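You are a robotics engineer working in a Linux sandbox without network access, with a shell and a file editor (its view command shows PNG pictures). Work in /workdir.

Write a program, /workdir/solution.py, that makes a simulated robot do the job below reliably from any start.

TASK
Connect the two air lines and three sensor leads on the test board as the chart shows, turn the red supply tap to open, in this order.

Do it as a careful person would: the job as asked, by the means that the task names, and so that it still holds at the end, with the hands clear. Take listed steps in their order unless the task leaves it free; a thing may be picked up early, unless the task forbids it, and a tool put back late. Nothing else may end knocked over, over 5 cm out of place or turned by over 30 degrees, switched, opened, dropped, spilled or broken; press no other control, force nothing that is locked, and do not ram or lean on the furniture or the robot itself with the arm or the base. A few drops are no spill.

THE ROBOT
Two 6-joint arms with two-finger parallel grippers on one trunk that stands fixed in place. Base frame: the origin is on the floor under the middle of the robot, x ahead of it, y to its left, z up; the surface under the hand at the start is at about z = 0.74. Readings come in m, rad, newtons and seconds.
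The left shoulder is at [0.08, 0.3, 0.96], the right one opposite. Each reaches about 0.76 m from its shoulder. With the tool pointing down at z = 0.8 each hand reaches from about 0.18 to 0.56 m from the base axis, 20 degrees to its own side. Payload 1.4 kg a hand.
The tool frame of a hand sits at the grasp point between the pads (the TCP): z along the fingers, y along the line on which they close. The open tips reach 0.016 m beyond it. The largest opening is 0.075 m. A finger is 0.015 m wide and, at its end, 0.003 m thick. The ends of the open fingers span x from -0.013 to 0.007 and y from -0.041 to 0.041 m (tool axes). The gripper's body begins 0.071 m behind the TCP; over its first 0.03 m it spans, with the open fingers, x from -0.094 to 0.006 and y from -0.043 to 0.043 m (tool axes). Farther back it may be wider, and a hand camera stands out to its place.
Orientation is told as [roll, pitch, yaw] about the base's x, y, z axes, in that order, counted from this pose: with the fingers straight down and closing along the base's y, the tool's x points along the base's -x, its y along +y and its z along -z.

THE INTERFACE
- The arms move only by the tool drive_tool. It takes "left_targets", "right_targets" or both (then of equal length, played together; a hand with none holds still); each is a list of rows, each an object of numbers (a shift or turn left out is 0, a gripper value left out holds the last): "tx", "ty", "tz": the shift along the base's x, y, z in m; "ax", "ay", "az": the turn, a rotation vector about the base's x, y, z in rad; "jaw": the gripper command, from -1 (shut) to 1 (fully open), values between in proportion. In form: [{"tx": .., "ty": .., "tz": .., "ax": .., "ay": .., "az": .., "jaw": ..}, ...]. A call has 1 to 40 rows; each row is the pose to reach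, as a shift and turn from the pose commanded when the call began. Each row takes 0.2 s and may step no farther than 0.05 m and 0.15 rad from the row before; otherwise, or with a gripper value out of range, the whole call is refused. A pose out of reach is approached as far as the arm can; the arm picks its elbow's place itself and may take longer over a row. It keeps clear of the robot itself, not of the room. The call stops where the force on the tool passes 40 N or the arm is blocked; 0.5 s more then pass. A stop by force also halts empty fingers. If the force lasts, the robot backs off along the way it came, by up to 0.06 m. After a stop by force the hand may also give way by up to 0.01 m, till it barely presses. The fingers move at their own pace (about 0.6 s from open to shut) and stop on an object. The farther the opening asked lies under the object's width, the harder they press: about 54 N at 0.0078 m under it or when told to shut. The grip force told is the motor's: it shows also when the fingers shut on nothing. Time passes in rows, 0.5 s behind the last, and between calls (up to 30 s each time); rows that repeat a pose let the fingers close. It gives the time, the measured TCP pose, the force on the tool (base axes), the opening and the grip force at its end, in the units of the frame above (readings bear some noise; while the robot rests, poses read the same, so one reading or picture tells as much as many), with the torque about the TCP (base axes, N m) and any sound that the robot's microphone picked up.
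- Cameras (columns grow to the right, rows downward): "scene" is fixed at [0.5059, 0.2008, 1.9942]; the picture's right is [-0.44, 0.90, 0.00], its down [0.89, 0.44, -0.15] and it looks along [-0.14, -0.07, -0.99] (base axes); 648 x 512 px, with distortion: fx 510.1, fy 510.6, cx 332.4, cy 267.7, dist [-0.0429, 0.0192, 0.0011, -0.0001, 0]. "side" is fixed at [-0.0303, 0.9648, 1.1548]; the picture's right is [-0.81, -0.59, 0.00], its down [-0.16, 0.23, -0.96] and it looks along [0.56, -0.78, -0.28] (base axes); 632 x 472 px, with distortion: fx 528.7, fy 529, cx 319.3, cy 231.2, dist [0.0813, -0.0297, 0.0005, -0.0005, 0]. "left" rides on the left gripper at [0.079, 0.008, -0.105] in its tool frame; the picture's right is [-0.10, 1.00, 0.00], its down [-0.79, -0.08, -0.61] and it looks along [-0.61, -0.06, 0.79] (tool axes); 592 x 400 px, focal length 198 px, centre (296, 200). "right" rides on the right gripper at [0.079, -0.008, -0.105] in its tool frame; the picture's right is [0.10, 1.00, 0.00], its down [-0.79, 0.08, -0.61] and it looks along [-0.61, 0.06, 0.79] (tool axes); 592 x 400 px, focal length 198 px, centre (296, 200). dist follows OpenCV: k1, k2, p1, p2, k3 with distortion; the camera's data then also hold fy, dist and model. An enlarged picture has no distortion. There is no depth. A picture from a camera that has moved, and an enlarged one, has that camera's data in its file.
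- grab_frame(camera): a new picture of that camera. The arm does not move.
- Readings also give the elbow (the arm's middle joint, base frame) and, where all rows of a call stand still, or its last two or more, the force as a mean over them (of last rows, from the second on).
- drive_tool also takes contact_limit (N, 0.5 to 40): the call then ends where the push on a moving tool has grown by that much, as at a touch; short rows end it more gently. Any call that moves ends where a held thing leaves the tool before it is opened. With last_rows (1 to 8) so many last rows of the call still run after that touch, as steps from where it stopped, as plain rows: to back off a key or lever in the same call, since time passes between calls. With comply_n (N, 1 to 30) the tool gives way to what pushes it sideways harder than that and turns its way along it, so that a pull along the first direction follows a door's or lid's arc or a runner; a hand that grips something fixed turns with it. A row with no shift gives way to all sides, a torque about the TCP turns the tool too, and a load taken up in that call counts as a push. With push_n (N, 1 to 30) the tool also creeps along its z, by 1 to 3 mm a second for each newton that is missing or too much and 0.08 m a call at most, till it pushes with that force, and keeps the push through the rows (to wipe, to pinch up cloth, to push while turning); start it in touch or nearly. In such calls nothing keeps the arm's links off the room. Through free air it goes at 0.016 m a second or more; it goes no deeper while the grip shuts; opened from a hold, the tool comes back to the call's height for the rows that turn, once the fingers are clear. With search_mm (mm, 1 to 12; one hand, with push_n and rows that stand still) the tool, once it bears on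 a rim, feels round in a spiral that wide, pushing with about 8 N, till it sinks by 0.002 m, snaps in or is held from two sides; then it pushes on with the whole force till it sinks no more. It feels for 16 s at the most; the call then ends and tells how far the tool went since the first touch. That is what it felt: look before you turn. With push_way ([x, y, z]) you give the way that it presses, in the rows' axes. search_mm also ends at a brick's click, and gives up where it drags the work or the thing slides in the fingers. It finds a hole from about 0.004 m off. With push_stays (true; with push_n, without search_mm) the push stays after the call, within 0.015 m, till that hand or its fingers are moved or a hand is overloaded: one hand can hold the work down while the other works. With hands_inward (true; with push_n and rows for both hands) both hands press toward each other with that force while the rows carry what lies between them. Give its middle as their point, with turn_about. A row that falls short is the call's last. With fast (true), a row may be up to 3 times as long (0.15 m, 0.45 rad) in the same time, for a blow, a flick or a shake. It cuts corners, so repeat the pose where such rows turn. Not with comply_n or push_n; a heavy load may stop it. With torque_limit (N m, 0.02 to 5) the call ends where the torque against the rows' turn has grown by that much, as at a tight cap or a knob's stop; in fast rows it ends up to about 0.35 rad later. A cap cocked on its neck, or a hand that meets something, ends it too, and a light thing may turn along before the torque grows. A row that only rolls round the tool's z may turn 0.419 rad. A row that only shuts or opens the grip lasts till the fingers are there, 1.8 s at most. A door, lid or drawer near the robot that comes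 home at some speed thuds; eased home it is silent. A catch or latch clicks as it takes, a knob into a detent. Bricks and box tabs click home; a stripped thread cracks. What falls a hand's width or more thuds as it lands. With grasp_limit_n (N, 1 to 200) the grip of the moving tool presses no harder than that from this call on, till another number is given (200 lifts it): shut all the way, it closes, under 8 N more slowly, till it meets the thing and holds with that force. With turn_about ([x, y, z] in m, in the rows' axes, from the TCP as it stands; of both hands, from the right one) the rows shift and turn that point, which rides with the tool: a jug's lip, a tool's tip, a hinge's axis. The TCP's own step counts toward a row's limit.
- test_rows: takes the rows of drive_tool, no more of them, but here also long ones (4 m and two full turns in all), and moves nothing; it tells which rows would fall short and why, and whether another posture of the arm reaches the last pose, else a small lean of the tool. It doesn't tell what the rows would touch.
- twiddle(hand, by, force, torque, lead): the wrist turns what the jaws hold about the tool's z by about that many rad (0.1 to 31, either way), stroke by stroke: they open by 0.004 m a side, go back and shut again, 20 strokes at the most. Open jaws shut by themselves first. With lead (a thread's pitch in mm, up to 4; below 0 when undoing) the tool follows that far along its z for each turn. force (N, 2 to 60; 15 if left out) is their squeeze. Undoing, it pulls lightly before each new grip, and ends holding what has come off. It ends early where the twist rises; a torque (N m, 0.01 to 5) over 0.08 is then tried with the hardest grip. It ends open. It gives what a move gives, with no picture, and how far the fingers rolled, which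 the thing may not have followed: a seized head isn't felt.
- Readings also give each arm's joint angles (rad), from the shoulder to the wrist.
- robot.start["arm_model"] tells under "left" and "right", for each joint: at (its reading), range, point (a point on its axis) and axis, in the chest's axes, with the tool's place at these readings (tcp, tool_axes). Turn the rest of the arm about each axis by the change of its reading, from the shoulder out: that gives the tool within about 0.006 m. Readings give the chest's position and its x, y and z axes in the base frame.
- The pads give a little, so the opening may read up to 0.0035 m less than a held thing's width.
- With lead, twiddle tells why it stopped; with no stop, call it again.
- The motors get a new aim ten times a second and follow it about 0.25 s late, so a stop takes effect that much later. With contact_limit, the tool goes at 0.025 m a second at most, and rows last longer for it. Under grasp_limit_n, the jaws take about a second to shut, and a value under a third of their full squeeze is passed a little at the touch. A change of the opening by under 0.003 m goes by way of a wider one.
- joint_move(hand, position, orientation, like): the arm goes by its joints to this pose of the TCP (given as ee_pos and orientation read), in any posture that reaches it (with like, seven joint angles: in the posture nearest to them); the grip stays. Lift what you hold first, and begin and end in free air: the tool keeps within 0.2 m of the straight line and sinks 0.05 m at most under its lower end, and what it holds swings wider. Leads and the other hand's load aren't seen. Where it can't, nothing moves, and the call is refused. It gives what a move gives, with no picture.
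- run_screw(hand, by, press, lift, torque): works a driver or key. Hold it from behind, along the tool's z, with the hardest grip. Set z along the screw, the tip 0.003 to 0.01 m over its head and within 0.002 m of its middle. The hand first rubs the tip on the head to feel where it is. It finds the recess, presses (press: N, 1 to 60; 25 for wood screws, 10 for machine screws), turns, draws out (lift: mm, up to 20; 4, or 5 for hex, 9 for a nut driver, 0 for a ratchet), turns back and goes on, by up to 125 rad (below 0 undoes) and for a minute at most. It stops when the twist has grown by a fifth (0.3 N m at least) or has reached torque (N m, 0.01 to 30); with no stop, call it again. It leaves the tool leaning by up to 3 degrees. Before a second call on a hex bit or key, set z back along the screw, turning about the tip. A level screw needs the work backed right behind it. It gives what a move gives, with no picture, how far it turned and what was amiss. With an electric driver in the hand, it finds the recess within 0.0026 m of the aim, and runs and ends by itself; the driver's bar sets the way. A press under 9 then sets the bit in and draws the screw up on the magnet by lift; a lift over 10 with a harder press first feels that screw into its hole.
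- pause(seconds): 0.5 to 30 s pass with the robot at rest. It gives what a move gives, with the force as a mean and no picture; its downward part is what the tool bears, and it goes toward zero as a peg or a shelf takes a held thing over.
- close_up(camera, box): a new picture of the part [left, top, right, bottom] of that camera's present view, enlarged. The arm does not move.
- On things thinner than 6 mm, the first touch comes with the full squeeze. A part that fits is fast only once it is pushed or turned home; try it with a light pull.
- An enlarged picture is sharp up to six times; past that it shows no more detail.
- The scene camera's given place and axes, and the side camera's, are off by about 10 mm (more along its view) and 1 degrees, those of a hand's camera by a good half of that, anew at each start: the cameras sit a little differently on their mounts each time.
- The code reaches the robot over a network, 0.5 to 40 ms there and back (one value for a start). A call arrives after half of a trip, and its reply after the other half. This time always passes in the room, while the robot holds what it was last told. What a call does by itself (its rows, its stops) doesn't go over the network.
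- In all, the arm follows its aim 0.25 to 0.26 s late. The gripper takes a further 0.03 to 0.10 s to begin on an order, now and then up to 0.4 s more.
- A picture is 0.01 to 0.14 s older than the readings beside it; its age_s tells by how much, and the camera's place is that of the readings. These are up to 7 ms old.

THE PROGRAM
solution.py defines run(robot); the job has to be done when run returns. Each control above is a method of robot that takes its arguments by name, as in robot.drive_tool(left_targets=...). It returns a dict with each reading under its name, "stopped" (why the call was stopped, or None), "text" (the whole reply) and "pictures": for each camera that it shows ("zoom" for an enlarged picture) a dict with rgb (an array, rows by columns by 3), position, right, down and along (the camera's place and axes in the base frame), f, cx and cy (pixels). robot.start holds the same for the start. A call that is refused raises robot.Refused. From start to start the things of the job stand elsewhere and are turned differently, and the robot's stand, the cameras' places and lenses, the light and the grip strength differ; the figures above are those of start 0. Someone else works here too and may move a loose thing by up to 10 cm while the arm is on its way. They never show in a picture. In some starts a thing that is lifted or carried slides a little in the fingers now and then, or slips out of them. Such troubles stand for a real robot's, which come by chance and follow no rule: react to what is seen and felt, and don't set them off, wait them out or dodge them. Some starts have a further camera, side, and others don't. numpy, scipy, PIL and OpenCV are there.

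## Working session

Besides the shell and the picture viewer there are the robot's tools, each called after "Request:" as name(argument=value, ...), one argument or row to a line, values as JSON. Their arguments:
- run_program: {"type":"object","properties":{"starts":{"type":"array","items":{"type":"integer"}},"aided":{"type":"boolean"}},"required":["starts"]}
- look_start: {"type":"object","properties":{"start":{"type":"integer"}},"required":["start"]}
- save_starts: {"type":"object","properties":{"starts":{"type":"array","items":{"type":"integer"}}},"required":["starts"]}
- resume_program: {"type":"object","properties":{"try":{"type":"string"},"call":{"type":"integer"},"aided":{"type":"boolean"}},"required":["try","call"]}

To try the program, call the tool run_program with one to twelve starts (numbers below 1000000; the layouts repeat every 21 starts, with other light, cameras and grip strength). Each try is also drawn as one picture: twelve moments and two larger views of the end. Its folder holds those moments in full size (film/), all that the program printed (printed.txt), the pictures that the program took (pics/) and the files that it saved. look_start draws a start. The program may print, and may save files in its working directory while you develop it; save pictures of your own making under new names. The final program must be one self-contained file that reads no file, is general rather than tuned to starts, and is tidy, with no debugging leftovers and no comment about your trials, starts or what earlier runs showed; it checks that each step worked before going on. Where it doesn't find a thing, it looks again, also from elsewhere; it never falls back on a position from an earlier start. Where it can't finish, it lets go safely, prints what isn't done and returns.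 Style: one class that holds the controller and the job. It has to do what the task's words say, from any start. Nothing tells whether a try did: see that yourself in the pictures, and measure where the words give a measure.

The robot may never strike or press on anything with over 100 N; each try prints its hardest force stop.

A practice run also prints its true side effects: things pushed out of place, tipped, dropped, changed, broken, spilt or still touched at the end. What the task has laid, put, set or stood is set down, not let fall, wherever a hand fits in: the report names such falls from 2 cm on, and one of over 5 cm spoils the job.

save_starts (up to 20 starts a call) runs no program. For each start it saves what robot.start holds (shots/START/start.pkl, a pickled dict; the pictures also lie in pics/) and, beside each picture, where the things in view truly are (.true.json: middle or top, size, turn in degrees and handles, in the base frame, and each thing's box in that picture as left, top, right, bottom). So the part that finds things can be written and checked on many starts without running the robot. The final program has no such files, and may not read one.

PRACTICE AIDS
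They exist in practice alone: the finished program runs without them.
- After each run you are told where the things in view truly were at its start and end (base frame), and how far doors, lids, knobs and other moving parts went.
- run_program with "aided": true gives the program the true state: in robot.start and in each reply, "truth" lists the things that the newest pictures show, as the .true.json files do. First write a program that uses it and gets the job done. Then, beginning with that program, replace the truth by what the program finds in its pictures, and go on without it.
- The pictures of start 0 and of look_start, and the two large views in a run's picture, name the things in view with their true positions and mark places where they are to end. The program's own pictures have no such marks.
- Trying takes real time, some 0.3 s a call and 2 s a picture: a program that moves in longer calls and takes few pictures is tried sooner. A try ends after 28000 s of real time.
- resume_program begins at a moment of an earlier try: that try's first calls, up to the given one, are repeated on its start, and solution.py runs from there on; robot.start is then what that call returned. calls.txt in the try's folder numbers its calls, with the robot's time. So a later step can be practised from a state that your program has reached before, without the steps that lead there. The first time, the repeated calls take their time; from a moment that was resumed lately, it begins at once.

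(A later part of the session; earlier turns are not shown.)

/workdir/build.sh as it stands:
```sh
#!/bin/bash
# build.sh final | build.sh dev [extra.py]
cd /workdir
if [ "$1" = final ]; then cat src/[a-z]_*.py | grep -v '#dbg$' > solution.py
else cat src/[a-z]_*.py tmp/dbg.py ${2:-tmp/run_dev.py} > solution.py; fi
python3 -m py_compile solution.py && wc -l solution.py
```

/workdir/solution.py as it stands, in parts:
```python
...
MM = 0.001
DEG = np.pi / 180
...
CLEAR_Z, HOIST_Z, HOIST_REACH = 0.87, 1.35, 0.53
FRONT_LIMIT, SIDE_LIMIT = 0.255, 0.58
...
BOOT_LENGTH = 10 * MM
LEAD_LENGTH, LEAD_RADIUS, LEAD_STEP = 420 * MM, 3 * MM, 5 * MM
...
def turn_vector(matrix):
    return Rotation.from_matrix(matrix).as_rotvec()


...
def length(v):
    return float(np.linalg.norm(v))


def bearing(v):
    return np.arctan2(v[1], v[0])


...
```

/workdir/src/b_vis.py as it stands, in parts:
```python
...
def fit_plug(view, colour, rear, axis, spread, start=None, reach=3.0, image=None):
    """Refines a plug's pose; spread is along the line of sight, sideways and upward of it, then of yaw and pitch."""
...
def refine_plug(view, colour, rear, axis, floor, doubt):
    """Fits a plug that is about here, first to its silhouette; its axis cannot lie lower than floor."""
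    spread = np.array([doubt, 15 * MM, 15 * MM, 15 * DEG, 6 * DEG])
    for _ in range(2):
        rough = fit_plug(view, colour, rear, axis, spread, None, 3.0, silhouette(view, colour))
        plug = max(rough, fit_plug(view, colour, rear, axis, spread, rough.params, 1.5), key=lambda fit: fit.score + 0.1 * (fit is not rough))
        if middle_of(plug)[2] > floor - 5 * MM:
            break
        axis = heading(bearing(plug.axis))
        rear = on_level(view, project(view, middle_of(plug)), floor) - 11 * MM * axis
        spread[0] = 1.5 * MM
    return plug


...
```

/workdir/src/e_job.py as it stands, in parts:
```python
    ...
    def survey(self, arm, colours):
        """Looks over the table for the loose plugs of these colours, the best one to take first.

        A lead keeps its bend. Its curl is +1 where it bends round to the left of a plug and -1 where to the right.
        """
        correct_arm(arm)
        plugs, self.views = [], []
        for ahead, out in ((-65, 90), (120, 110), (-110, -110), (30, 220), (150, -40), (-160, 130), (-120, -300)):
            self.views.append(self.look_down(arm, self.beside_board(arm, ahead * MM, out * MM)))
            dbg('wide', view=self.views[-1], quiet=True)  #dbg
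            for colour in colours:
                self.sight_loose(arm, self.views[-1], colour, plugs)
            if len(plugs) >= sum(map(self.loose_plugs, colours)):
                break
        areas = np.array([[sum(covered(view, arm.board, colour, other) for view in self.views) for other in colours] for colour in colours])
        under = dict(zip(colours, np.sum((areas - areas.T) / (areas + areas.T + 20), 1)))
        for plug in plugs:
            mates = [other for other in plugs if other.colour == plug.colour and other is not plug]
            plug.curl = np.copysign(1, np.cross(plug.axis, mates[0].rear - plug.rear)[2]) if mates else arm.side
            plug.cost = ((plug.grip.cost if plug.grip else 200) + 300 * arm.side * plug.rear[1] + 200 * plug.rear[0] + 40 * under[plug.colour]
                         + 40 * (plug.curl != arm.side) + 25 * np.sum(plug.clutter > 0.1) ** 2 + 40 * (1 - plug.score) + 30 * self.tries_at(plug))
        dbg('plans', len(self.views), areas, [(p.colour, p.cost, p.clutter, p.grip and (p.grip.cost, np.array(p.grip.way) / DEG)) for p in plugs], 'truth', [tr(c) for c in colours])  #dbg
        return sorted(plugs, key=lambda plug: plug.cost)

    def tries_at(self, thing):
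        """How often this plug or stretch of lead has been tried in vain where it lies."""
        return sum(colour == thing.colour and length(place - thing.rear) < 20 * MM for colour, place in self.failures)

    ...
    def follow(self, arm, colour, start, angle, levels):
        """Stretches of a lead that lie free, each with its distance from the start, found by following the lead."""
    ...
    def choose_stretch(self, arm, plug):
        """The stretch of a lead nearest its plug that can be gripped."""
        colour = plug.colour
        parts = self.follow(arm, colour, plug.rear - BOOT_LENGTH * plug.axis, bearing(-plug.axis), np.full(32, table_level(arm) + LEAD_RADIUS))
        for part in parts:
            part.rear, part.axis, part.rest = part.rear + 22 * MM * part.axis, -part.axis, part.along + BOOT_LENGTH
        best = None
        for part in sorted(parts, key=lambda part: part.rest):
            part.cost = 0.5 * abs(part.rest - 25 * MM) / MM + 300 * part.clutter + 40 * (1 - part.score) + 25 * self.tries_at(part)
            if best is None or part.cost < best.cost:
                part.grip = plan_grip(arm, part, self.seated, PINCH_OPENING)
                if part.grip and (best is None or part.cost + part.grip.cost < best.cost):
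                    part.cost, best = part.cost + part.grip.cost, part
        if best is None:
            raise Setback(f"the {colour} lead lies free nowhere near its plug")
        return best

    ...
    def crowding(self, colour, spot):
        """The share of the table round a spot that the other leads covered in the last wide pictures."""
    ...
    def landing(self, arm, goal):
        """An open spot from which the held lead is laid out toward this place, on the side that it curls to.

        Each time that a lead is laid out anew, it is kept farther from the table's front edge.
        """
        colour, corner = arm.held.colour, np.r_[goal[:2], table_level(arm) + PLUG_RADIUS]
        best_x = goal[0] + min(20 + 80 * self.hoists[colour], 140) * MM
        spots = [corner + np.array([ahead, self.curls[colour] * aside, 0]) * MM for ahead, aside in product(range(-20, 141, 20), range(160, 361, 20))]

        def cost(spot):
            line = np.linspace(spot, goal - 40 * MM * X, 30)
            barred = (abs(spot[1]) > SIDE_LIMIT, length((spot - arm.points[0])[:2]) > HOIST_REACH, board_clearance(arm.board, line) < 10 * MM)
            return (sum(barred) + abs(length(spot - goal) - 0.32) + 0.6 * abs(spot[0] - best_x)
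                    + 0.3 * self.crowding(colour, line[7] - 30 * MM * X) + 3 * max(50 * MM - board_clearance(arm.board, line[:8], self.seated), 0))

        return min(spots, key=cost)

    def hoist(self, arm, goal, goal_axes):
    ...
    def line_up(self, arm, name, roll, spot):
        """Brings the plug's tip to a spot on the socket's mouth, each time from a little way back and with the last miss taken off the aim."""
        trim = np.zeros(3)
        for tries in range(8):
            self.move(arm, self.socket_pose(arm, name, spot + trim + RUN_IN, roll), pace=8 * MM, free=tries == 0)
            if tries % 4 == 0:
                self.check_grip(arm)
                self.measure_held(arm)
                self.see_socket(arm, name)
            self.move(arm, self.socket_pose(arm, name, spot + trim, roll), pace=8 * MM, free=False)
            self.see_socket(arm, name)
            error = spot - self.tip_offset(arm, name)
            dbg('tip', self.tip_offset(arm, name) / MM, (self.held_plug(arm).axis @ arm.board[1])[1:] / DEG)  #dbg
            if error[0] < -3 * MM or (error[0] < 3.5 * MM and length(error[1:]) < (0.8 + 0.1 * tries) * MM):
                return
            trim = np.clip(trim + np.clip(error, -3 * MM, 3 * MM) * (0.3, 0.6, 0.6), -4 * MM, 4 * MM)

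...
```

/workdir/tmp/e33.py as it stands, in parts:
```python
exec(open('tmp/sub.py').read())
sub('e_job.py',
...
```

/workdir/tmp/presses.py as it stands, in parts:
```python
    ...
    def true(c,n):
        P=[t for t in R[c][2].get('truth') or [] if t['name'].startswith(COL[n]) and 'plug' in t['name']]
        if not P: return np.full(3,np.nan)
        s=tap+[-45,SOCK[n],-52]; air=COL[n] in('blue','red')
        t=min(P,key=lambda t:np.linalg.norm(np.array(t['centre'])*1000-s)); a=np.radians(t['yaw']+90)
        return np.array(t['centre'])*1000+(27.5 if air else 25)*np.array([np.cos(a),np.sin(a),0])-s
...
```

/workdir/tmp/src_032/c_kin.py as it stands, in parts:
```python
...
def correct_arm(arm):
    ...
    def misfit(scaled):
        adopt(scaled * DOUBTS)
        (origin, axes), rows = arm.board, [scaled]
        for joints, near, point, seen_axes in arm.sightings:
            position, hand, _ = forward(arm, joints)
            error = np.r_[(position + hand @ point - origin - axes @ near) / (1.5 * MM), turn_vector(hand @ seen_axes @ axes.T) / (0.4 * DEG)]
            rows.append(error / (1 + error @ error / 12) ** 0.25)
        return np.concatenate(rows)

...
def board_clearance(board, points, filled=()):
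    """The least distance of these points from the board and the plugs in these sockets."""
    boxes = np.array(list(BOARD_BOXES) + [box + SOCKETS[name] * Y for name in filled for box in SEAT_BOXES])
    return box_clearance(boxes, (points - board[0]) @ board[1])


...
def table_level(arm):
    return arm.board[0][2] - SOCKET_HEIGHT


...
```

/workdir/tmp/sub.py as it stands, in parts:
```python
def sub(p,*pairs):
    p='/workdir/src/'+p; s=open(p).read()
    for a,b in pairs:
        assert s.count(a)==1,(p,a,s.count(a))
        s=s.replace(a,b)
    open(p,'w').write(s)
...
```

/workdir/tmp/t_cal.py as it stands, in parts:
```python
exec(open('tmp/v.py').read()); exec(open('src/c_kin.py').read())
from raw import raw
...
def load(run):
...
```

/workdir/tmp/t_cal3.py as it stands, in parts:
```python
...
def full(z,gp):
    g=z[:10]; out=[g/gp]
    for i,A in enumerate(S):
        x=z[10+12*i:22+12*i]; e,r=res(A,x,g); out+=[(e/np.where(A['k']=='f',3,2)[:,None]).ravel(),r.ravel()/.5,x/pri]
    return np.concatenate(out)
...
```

```bash
cd /workdir && cat > tmp/e34.py <<'EOF'
exec(open('tmp/sub.py').read())
sub('src/b_vis.py',
 ("""        plug = max(rough, fit_plug(view, colour, rear, axis, spread, rough.params, 1.5), key=lambda fit: fit.score + 0.1 * (fit is not rough))
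""", """        fine = fit_plug(view, colour, rear, axis, spread, rough.params, 1.5)
        plug = fine if fine.score + 0.1 > rough.score else rough
"""))
sub('src/c_kin.py',
 ("""            error = np.r_[(position + hand @ point - origin - axes @ near) / (1.5 * MM), turn_vector(hand @ seen_axes @ axes.T) / (0.4 * DEG)]
""", """            shift, twist = position + hand @ point - origin - axes @ near, turn_vector(hand @ seen_axes @ axes.T)
            error = np.r_[shift / (1.5 * MM), twist / (0.4 * DEG)]
"""))
sub('src/e_job.py',
 ("""            plug.cost = ((plug.grip.cost if plug.grip else 200) + 300 * arm.side * plug.rear[1] + 200 * plug.rear[0] + 40 * under[plug.colour]
                         + 40 * (plug.curl != arm.side) + 25 * np.sum(plug.clutter > 0.1) ** 2 + 40 * (1 - plug.score) + 30 * self.tries_at(plug))
""", """            plug.cost = ((plug.grip.cost if plug.grip else 200) + 300 * arm.side * plug.rear[1] + 200 * plug.rear[0]
                         + 40 * under[plug.colour] + 40 * (plug.curl != arm.side) + 25 * np.sum(plug.clutter > 0.1) ** 2
                         + 40 * (1 - plug.score) + 30 * self.tries_at(plug))
"""),
 ("""        colour = plug.colour
        parts = self.follow(arm, colour, plug.rear - BOOT_LENGTH * plug.axis, bearing(-plug.axis), np.full(32, table_level(arm) + LEAD_RADIUS))
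""", """        colour, levels = plug.colour, np.full(32, table_level(arm) + LEAD_RADIUS)
        parts = self.follow(arm, colour, plug.rear - BOOT_LENGTH * plug.axis, bearing(-plug.axis), levels)
"""),
 ("""        spots = [corner + np.array([ahead, self.curls[colour] * aside, 0]) * MM for ahead, aside in product(range(-20, 141, 20), range(160, 361, 20))]
""", """        spots = [corner + np.array([ahead, self.curls[colour] * aside, 0]) * MM
                 for ahead, aside in product(range(-20, 141, 20), range(160, 361, 20))]
"""),
 ("""            barred = (abs(spot[1]) > SIDE_LIMIT, length((spot - arm.points[0])[:2]) > HOIST_REACH, board_clearance(arm.board, line) < 10 * MM)
            return (sum(barred) + abs(length(spot - goal) - 0.32) + 0.6 * abs(spot[0] - best_x)
                    + 0.3 * self.crowding(colour, line[7] - 30 * MM * X) + 3 * max(50 * MM - board_clearance(arm.board, line[:8], self.seated), 0))
""", """            barred = (abs(spot[1]) > SIDE_LIMIT, length((spot - arm.points[0])[:2]) > HOIST_REACH,
                      board_clearance(arm.board, line) < 10 * MM)
            cramped = max(50 * MM - board_clearance(arm.board, line[:8], self.seated), 0)
            return (sum(barred) + abs(length(spot - goal) - 0.32) + 0.6 * abs(spot[0] - best_x)
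                    + 0.3 * self.crowding(colour, line[7] - 30 * MM * X) + 3 * cramped)
"""),
 ('''        """Brings the plug's tip to a spot on the socket's mouth, each time from a little way back and with the last miss taken off the aim."""
''', '''        """Brings the plug's tip to a spot on the socket's mouth, each time from a little way back and allowing for the last miss."""
'''))
s = open('src/b_vis.py').read().rstrip('\n') + '\n'
open('src/b_vis.py','w').write(s)
s = open('src/c_kin.py').read()
open('src/c_kin.py','w').write('\n\n' + s.strip('\n') + '\n')
s = open('src/d_ctl.py').read()
open('src/d_ctl.py','w').write('\n\n' + s.strip('\n') + '\n')
EOF
python3 tmp/e34.py && ./build.sh final && awk 'length > 140 {print FNR": "length}' solution.py; python3 - <<'EOF'
import re
s=open('/workdir/solution.py').read()
print([s[:m.start()].count('\n') for m in re.finditer(r'\n\n\n\n',s)])
EOF
grep -n "^class\|^# ---" solution.py; cat tmp/dbg.py tmp/run_dev.py; cat tmp/sum.sh
```

```text
[689]
142:# ---------------------------------------------------------------------------------- pictures
293:# ------------------------------------------------------------------------------------- board
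415:# ------------------------------------------------------------------------------------- plugs
589:# ------------------------------------------------------------------------------------- leads
638:# --------------------------------------------------------------------------------------- tap
694:# -------------------------------------------------------------------------------------- arms
892:class Setback(Exception):
896:class BoardJob:


import pickle, os, time
np.set_printoptions(precision=2, suppress=True, linewidth=220)
DBG = SimpleNamespace(n=0, calls=0, clock=0, log=[])
def dbg(*a, view=None, edges=None, good=None, plug=None, marks=None, quiet=False, extra=None):
    def f(x):
        if isinstance(x, (float, np.floating)): return f'{x:.3g}' if abs(x) < 100 else f'{x:.0f}'
        if isinstance(x, np.ndarray): return '[' + ' '.join(f'{v:.0f}' if np.abs(x).max() > 99 else f'{v:.1f}' if np.abs(x).max() > 1.5 else f'{v:.2f}' for v in x.ravel()) + ']'
        if isinstance(x, (list, tuple)): return '(' + ' '.join(f(v) for v in x) + ')'
        return str(x)
    tag = ''
    if view is not None:
        DBG.n += 1; tag = f'<{DBG.n}>'
        im = np.clip(view.rgb, 0, 255).astype('u1'); im[(view.hidden > 0) & (cv2.erode(view.hidden, np.ones((3, 3), 'u1')) == 0)] = (255, 0, 255)
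        if plug is not None:
            edges = plug_edges(view, plug.colour, plug.rear, plug.axis, seen_from_behind(view, plug.rear, plug.axis)); good = getattr(plug, 'good', None)
            if good is not None and len(good) != len(edges[0]): good = None
            marks = [plug.rear + plug_shape(plug.colour).tip * plug.axis]
        if edges is not None:
            for k, p in enumerate(project(view, edges[0])):
                if np.abs(p).max() < 3000: cv2.circle(im, tuple(np.round(p * 8).astype(int)), 7, (0, 255, 0) if good is None or good[k] else (255, 0, 0), -1, cv2.LINE_AA, 3)
        for m in (marks if marks is not None else []):
            cv2.drawMarker(im, tuple(np.clip(np.round(project(view, m)), -999, 999).astype(int)), (0, 255, 255), cv2.MARKER_CROSS, 9)
        cv2.imwrite(f'd{DBG.n:03d}_{a[0].split()[0]}.jpg', im[..., ::-1], [cv2.IMWRITE_JPEG_QUALITY, 90])
        pickle.dump(dict(tag=a, extra=extra, view={k: (np.round(v).astype('u1') if k == 'rgb' else v) for k, v in vars(view).items() if k != 'masks'}, plug=plug, truth=getattr(DBG, 'truth', None), now={k: v for k, v in DBG.now.items() if k != 'pictures'}), open(f'd{DBG.n:03d}.pkl', 'wb')) if DBG.keep else None
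    print('~' * bool(quiet) + f'c{DBG.calls} t{DBG.clock:.0f}{tag}', *[f(x) for x in a], flush=True, file=DBG.file)
DBG.keep = True; DBG.file = open('log.txt', 'w'); DBG.raw = open('raw.pkl', 'wb')
class Proxy:
    def __init__(s, r): s.r = r; s.start = r.start; s.Refused = r.Refused; DBG.now = r.start
    def __getattr__(s, n):
        def call(**k):
            r = getattr(s.r, n)(**k); DBG.calls += 1
            if 'left_ee_pos' in r: DBG.now = r; DBG.clock = r['clock']
            DBG.truth = r.get('truth')
            for t in DBG.truth or []: DBG.last.setdefault(t['name'], 0)
            pickle.dump((DBG.calls, n, k, {a: b for a, b in r.items() if a != 'pictures'}), DBG.raw); DBG.raw.flush()
            if n == 'drive_tool':
                odd = [l for l in r['text'].split('\n') if l.strip() and not l.startswith(('left', 'right', 'clock', 'chest', 'truth', 'stops so far', 'heard'))]
                if odd: dbg('TEXT', [l.replace('; the commanded pose is now the measured one', '') for l in odd])
            for key in r:
                if 'sound' in key or 'hear' in key: dbg('SOUND', key, r[key], quiet=r[key] == 'snap')
            return r
        return call
def tr(word):
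    return [(*[round(c * 1000) for c in t['centre']], round(t.get('yaw', 0) + 90)) for t in (DBG.truth or []) if word in t['name'] and 'plug' in t['name']]
DBG.verbose = False; DBG.truth = None; DBG.last = {}
SPARE_TRIES = 7
def run(robot):
    import traceback, io, contextlib
    try:
        with contextlib.redirect_stdout(io.StringIO()): BoardJob(Proxy(robot)).work()
    except Exception: dbg('CRASH', traceback.format_exc()); print('CRASH')
#!/bin/bash
for d in "$@"; do echo -n "== ${d##*/}: "; grep -v '^~' $d/log.txt | grep '=====\|SETBACK\|SEATED\|CRASH\|TAP\|not go\|left the tool\|passed its limit\|pulled' | sed 's/^c\([0-9]*\) t[0-9]*/\1/; s/ ===== / /; s/SEATED.*/|/; s/\[0.00 0.00\] //; s/ 74[0-9]\]/]/; s/ *$//; s/TEXT (stopped in row [0-9]* //; s/ hoist$/ H/; s/ drag$//; s/\(blue\|red\|yellow\|green\|grey\) \([A-Z]\)/\2/; s/\] \(-\?[0-9]*\)\.[0-9]*/] \1/' | cut -c1-110 | tr '\n' ';' ; echo -n " presses:"; grep -v '^~' $d/log.txt | awk '/=====/{printf "%s ", n; n=0} / pressed 20| snap 20/{n++} END{print n}'; doneTraceback (most recent call last):
  File "/workdir/tmp/e34.py", line 2, in <module>
    sub('src/b_vis.py',
    ~~~^^^^^^^^^^^^^^^^
     ("""        plug = max(rough, fit_plug(view, colour, rear, axis, spread, rough.params, 1.5), key=lambda fit: fit.score + 0.1 * (fit is not rough))
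     ^^^^^^^^^^^^^^^^^^^^^^^^^^^^^^^^^^^^^^^^^^^^^^^^^^^^^^^^^^^^^^^^^^^^^^^^^^^^^^^^^^^^^^^^^^^^^^^^^^^^^^^^^^^^^^^^^^^^^^^^^^^^^^^^^^^^^^^^^^^^^^^^^^
    """, """        fine = fit_plug(view, colour, rear, axis, spread, rough.params, 1.5)
    ^^^^^^^^^^^^^^^^^^^^^^^^^^^^^^^^^^^^^^^^^^^^^^^^^^^^^^^^^^^^^^^^^^^^^^^^^^^^^^^^^^^^
            plug = fine if fine.score + 0.1 > rough.score else rough
            ^^^^^^^^^^^^^^^^^^^^^^^^^^^^^^^^^^^^^^^^^^^^^^^^^^^^^^^^
    """))
    ^^^^^
  File "<string>", line 2, in sub
FileNotFoundError: [Errno 2] No such file or directory: '/workdir/src/src/b_vis.py'
```

```bash
cd /workdir && ls shots/3/pics; python3 -c "
import json
t=json.load(open('shots/3/pics/000_scene.true.json'))
print(type(t))
for x in (t if isinstance(t,list) else t.get('things',t)): print(x)
" | cut -c1-330
```

```text
000_left.json
000_left.png
000_left.true.json
000_right.json
000_right.png
000_right.true.json
000_scene.json
000_scene.png
000_scene.true.json
000_side.json
000_side.png
000_side.true.json
<class 'dict'>
{'name': 'blue air line', 'centre': [0.423, 0.47, 0.744], 'corners': [[0.517, 0.498, 0.747], [0.354, 0.486, 0.743], [0.354, 0.439, 0.743], [0.516, 0.448, 0.747]], 'top_z': 0.747, 'box': [144, 384, 265, 436]}
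{'name': 'blue air plug', 'centre': [0.545, 0.498, 0.747], 'size': [0.015, 0.015, 0.06], 'yaw': -91.0, 'tilt': 90, 'foot_top_z': [0.74, 0.755], 'box': [117, 386, 148, 403]}
{'name': 'blue air plug', 'centre': [0.544, 0.448, 0.747], 'size': [0.015, 0.015, 0.06], 'yaw': -91.0, 'tilt': 90, 'foot_top_z': [0.74, 0.755], 'box': [145, 374, 175, 389]}
{'name': 'red air line', 'centre': [0.299, 0.541, 0.744], 'corners': [[0.393, 0.563, 0.747], [0.232, 0.569, 0.743], [0.23, 0.516, 0.743], [0.391, 0.513, 0.747]], 'top_z': 0.747, 'box': [172, 428, 310, 506]}
{'name': 'red air plug', 'centre': [0.421, 0.562, 0.747], 'size': [0.015, 0.015, 0.06], 'yaw': -92.0, 'tilt': 90, 'foot_top_z': [0.74, 0.755], 'box': [140, 432, 177, 453]}
{'name': 'red air plug', 'centre': [0.419, 0.512, 0.747], 'size': [0.015, 0.015, 0.06], 'yaw': -92.0, 'tilt': 90, 'foot_top_z': [0.74, 0.755], 'box': [171, 415, 206, 434]}
{'name': 'yellow sensor lead', 'centre': [0.264, -0.282, 0.743], 'corners': [[0.356, -0.253, 0.747], [0.194, -0.261, 0.74], [0.188, -0.303, 0.74], [0.358, -0.303, 0.747]], 'top_z': 0.747, 'box': [444, 280, 483, 294]}
{'name': 'yellow sensor plug', 'centre': [0.381, -0.252, 0.747], 'size': [0.015, 0.015, 0.055], 'yaw': -87.0, 'tilt': 90, 'foot_top_z': [0.74, 0.755], 'box': [422, 280, 445, 287]}
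{'name': 'yellow sensor plug', 'centre': [0.384, -0.301, 0.747], 'size': [0.015, 0.015, 0.055], 'yaw': -87.0, 'tilt': 90, 'foot_top_z': [0.74, 0.755], 'box': [429, 275, 451, 282]}
{'name': 'green sensor lead', 'centre': [0.401, -0.367, 0.743], 'corners': [[0.486, -0.319, 0.747], [0.323, -0.362, 0.742], [0.336, -0.403, 0.742], [0.497, -0.368, 0.747]], 'top_z': 0.747, 'box': [405, 265, 475, 280]}
{'name': 'green sensor plug', 'centre': [0.511, -0.312, 0.747], 'size': [0.015, 0.015, 0.055], 'yaw': -73.0, 'tilt': 90, 'foot_top_z': [0.74, 0.755], 'box': [393, 267, 405, 274]}
{'name': 'green sensor plug', 'centre': [0.521, -0.361, 0.747], 'size': [0.015, 0.015, 0.055], 'yaw': -73.0, 'tilt': 90, 'foot_top_z': [0.74, 0.755], 'box': [394, 263, 409, 269]}
{'name': 'grey sensor lead', 'centre': [0.422, -0.503, 0.746], 'corners': [[0.515, -0.48, 0.747], [0.345, -0.494, 0.742], [0.36, -0.53, 0.743], [0.506, -0.515, 0.747]], 'top_z': 0.751, 'box': [418, 254, 472, 267]}
{'name': 'grey sensor plug', 'centre': [0.54, -0.472, 0.747], 'size': [0.015, 0.015, 0.055], 'yaw': 107.0, 'tilt': 90, 'foot_top_z': [0.74, 0.755], 'box': [400, 253, 419, 259]}
{'name': 'grey sensor plug', 'centre': [0.53, -0.523, 0.748], 'size': [0.015, 0.015, 0.055], 'yaw': 72.0, 'tilt': 93, 'foot_top_z': [0.739, 0.758], 'box': [412, 249, 427, 256]}
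{'name': 'red supply tap', 'centre': [0.494, 0.215, 0.834], 'handles': [[0.494, 0.215, 0.836]], 'moves': 'turns', 'axis': [0.0, 0.0, 1.0], 'pivot': [0.494, 0.215, 0.818], 'now': 0.0, 'shut_open': [0.0, 90.0], 'box': [268, 282, 287, 302]}
```

```bash
cd /workdir && sed -i "s#sub('src/#sub('#" tmp/e34.py && python3 tmp/e34.py && ./build.sh final && awk 'length > 140 {print FNR": "length}' solution.py; python3 - <<'EOF'
import re
s=open('/workdir/solution.py').read()
print([s[:m.start()].count('\n') for m in re.finditer(r'\n\n\n\n',s)])
EOF
ls tmp | tr '\n' ' '; ls runs | tr '\n' ' ' | cut -c1-1500
```

```text
1663 solution.py
[]
a.png an1.py an2.py an3.py an4.py an5.py b.png b_vis_old.py ba.py base.py bf.pkl cal.pkl carries.py dbg.py ds.pkl e.py e1.py e30.py e31.py e32.py e33.py e34.py edit1.py edit2.py edit3.py face.pkl kin.py land.py lg.sh m.png m_scene_0.png m_scene_12.png m_scene_18.png m_scene_6.png m_side_0.png m_side_12.png m_side_18.png m_side_6.png mk_replay.py mk_resume.py mkds.py mont.py mp.py new.txt o.png old.txt presses.pkl presses.py raw.py recon.py res.pkl run_dev.py run_resume.py src_017 src_026 src_027 src_028 src_032 src_old sub.py sum.sh t1.py t2.py t_b2.py t_b3.py t_b4.py t_board.py t_cal.py t_cal2.py t_cal3.py t_cam.py t_clut.py t_crowd.py t_depth.py t_dims.py t_dims2.py t_dyn.py t_env.py t_face.py t_find.py t_fr.py t_free.py t_high.py t_hue.py t_kin.py t_kin2.py t_los.py t_lost.py t_lost2.py t_mask.py t_noise.py t_plug.py t_reach.py t_screw.py t_show.py t_smoke.py t_stand.py t_stiff.py t_stiff2.py t_stiff3.py t_surv.py t_tap.py t_tips.py t_top.py t_trace.py t_tw.py tiperr.py top.py truth.py v.py x1.py x_carry.py x_dyn.py x_id.py x_search.py 003_start0 004_start4 005_start0 005_start1 005_start10 005_start11 005_start12 005_start2 005_start3 005_start5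 005_start6 005_start7 005_start8 005_start9 006_start4 007_start0 007_start4 008_start4 009_start0 009_start1 009_start4 010_start1 010_start4 011_start4 012_start1 013_start1 013_start17 013_start4 014_start1 014_start17 014_start4 015_start1 015_start17 016_start0 016_start1 016_start17 016_start2 016_start4 017_start0 017_start1 017_start4 018_start1 019_start1 020_start1 021_start1 022_start1 023_start0 023_start1 023_start2 023_start3 023_start4 023_start5 023_start6 023_start7 024_start3 025_start3 026_start1 026_start14 026_start15 026_start19 026_start3 026_start4 026_start5 026_start6 027_start4 028_start10 028_start11 028_start12 028_start13 028_start4 028_start6 028_start8 028_start9 029_start6 030_start10 031_start12 032_start11 032_start16 032_start18 032_start20 032_start35 032_start4 032_start40 032_start6 
```

```bash
cd /workdir && ./build.sh dev && cp -r src tmp/src_033 && python3 - <<'EOF'
import cv2, numpy as np
ims=[cv2.imread(f'shots/{s}/pics/000_scene.png') for s in (0,7,13,30)]
ims=[cv2.resize(i,(648,512)) for i in ims]
cv2.imwrite('tmp/a.png', np.vstack([np.hstack(ims[:2]),np.hstack(ims[2:])]))
EOF
```

```text
1757 solution.py
```

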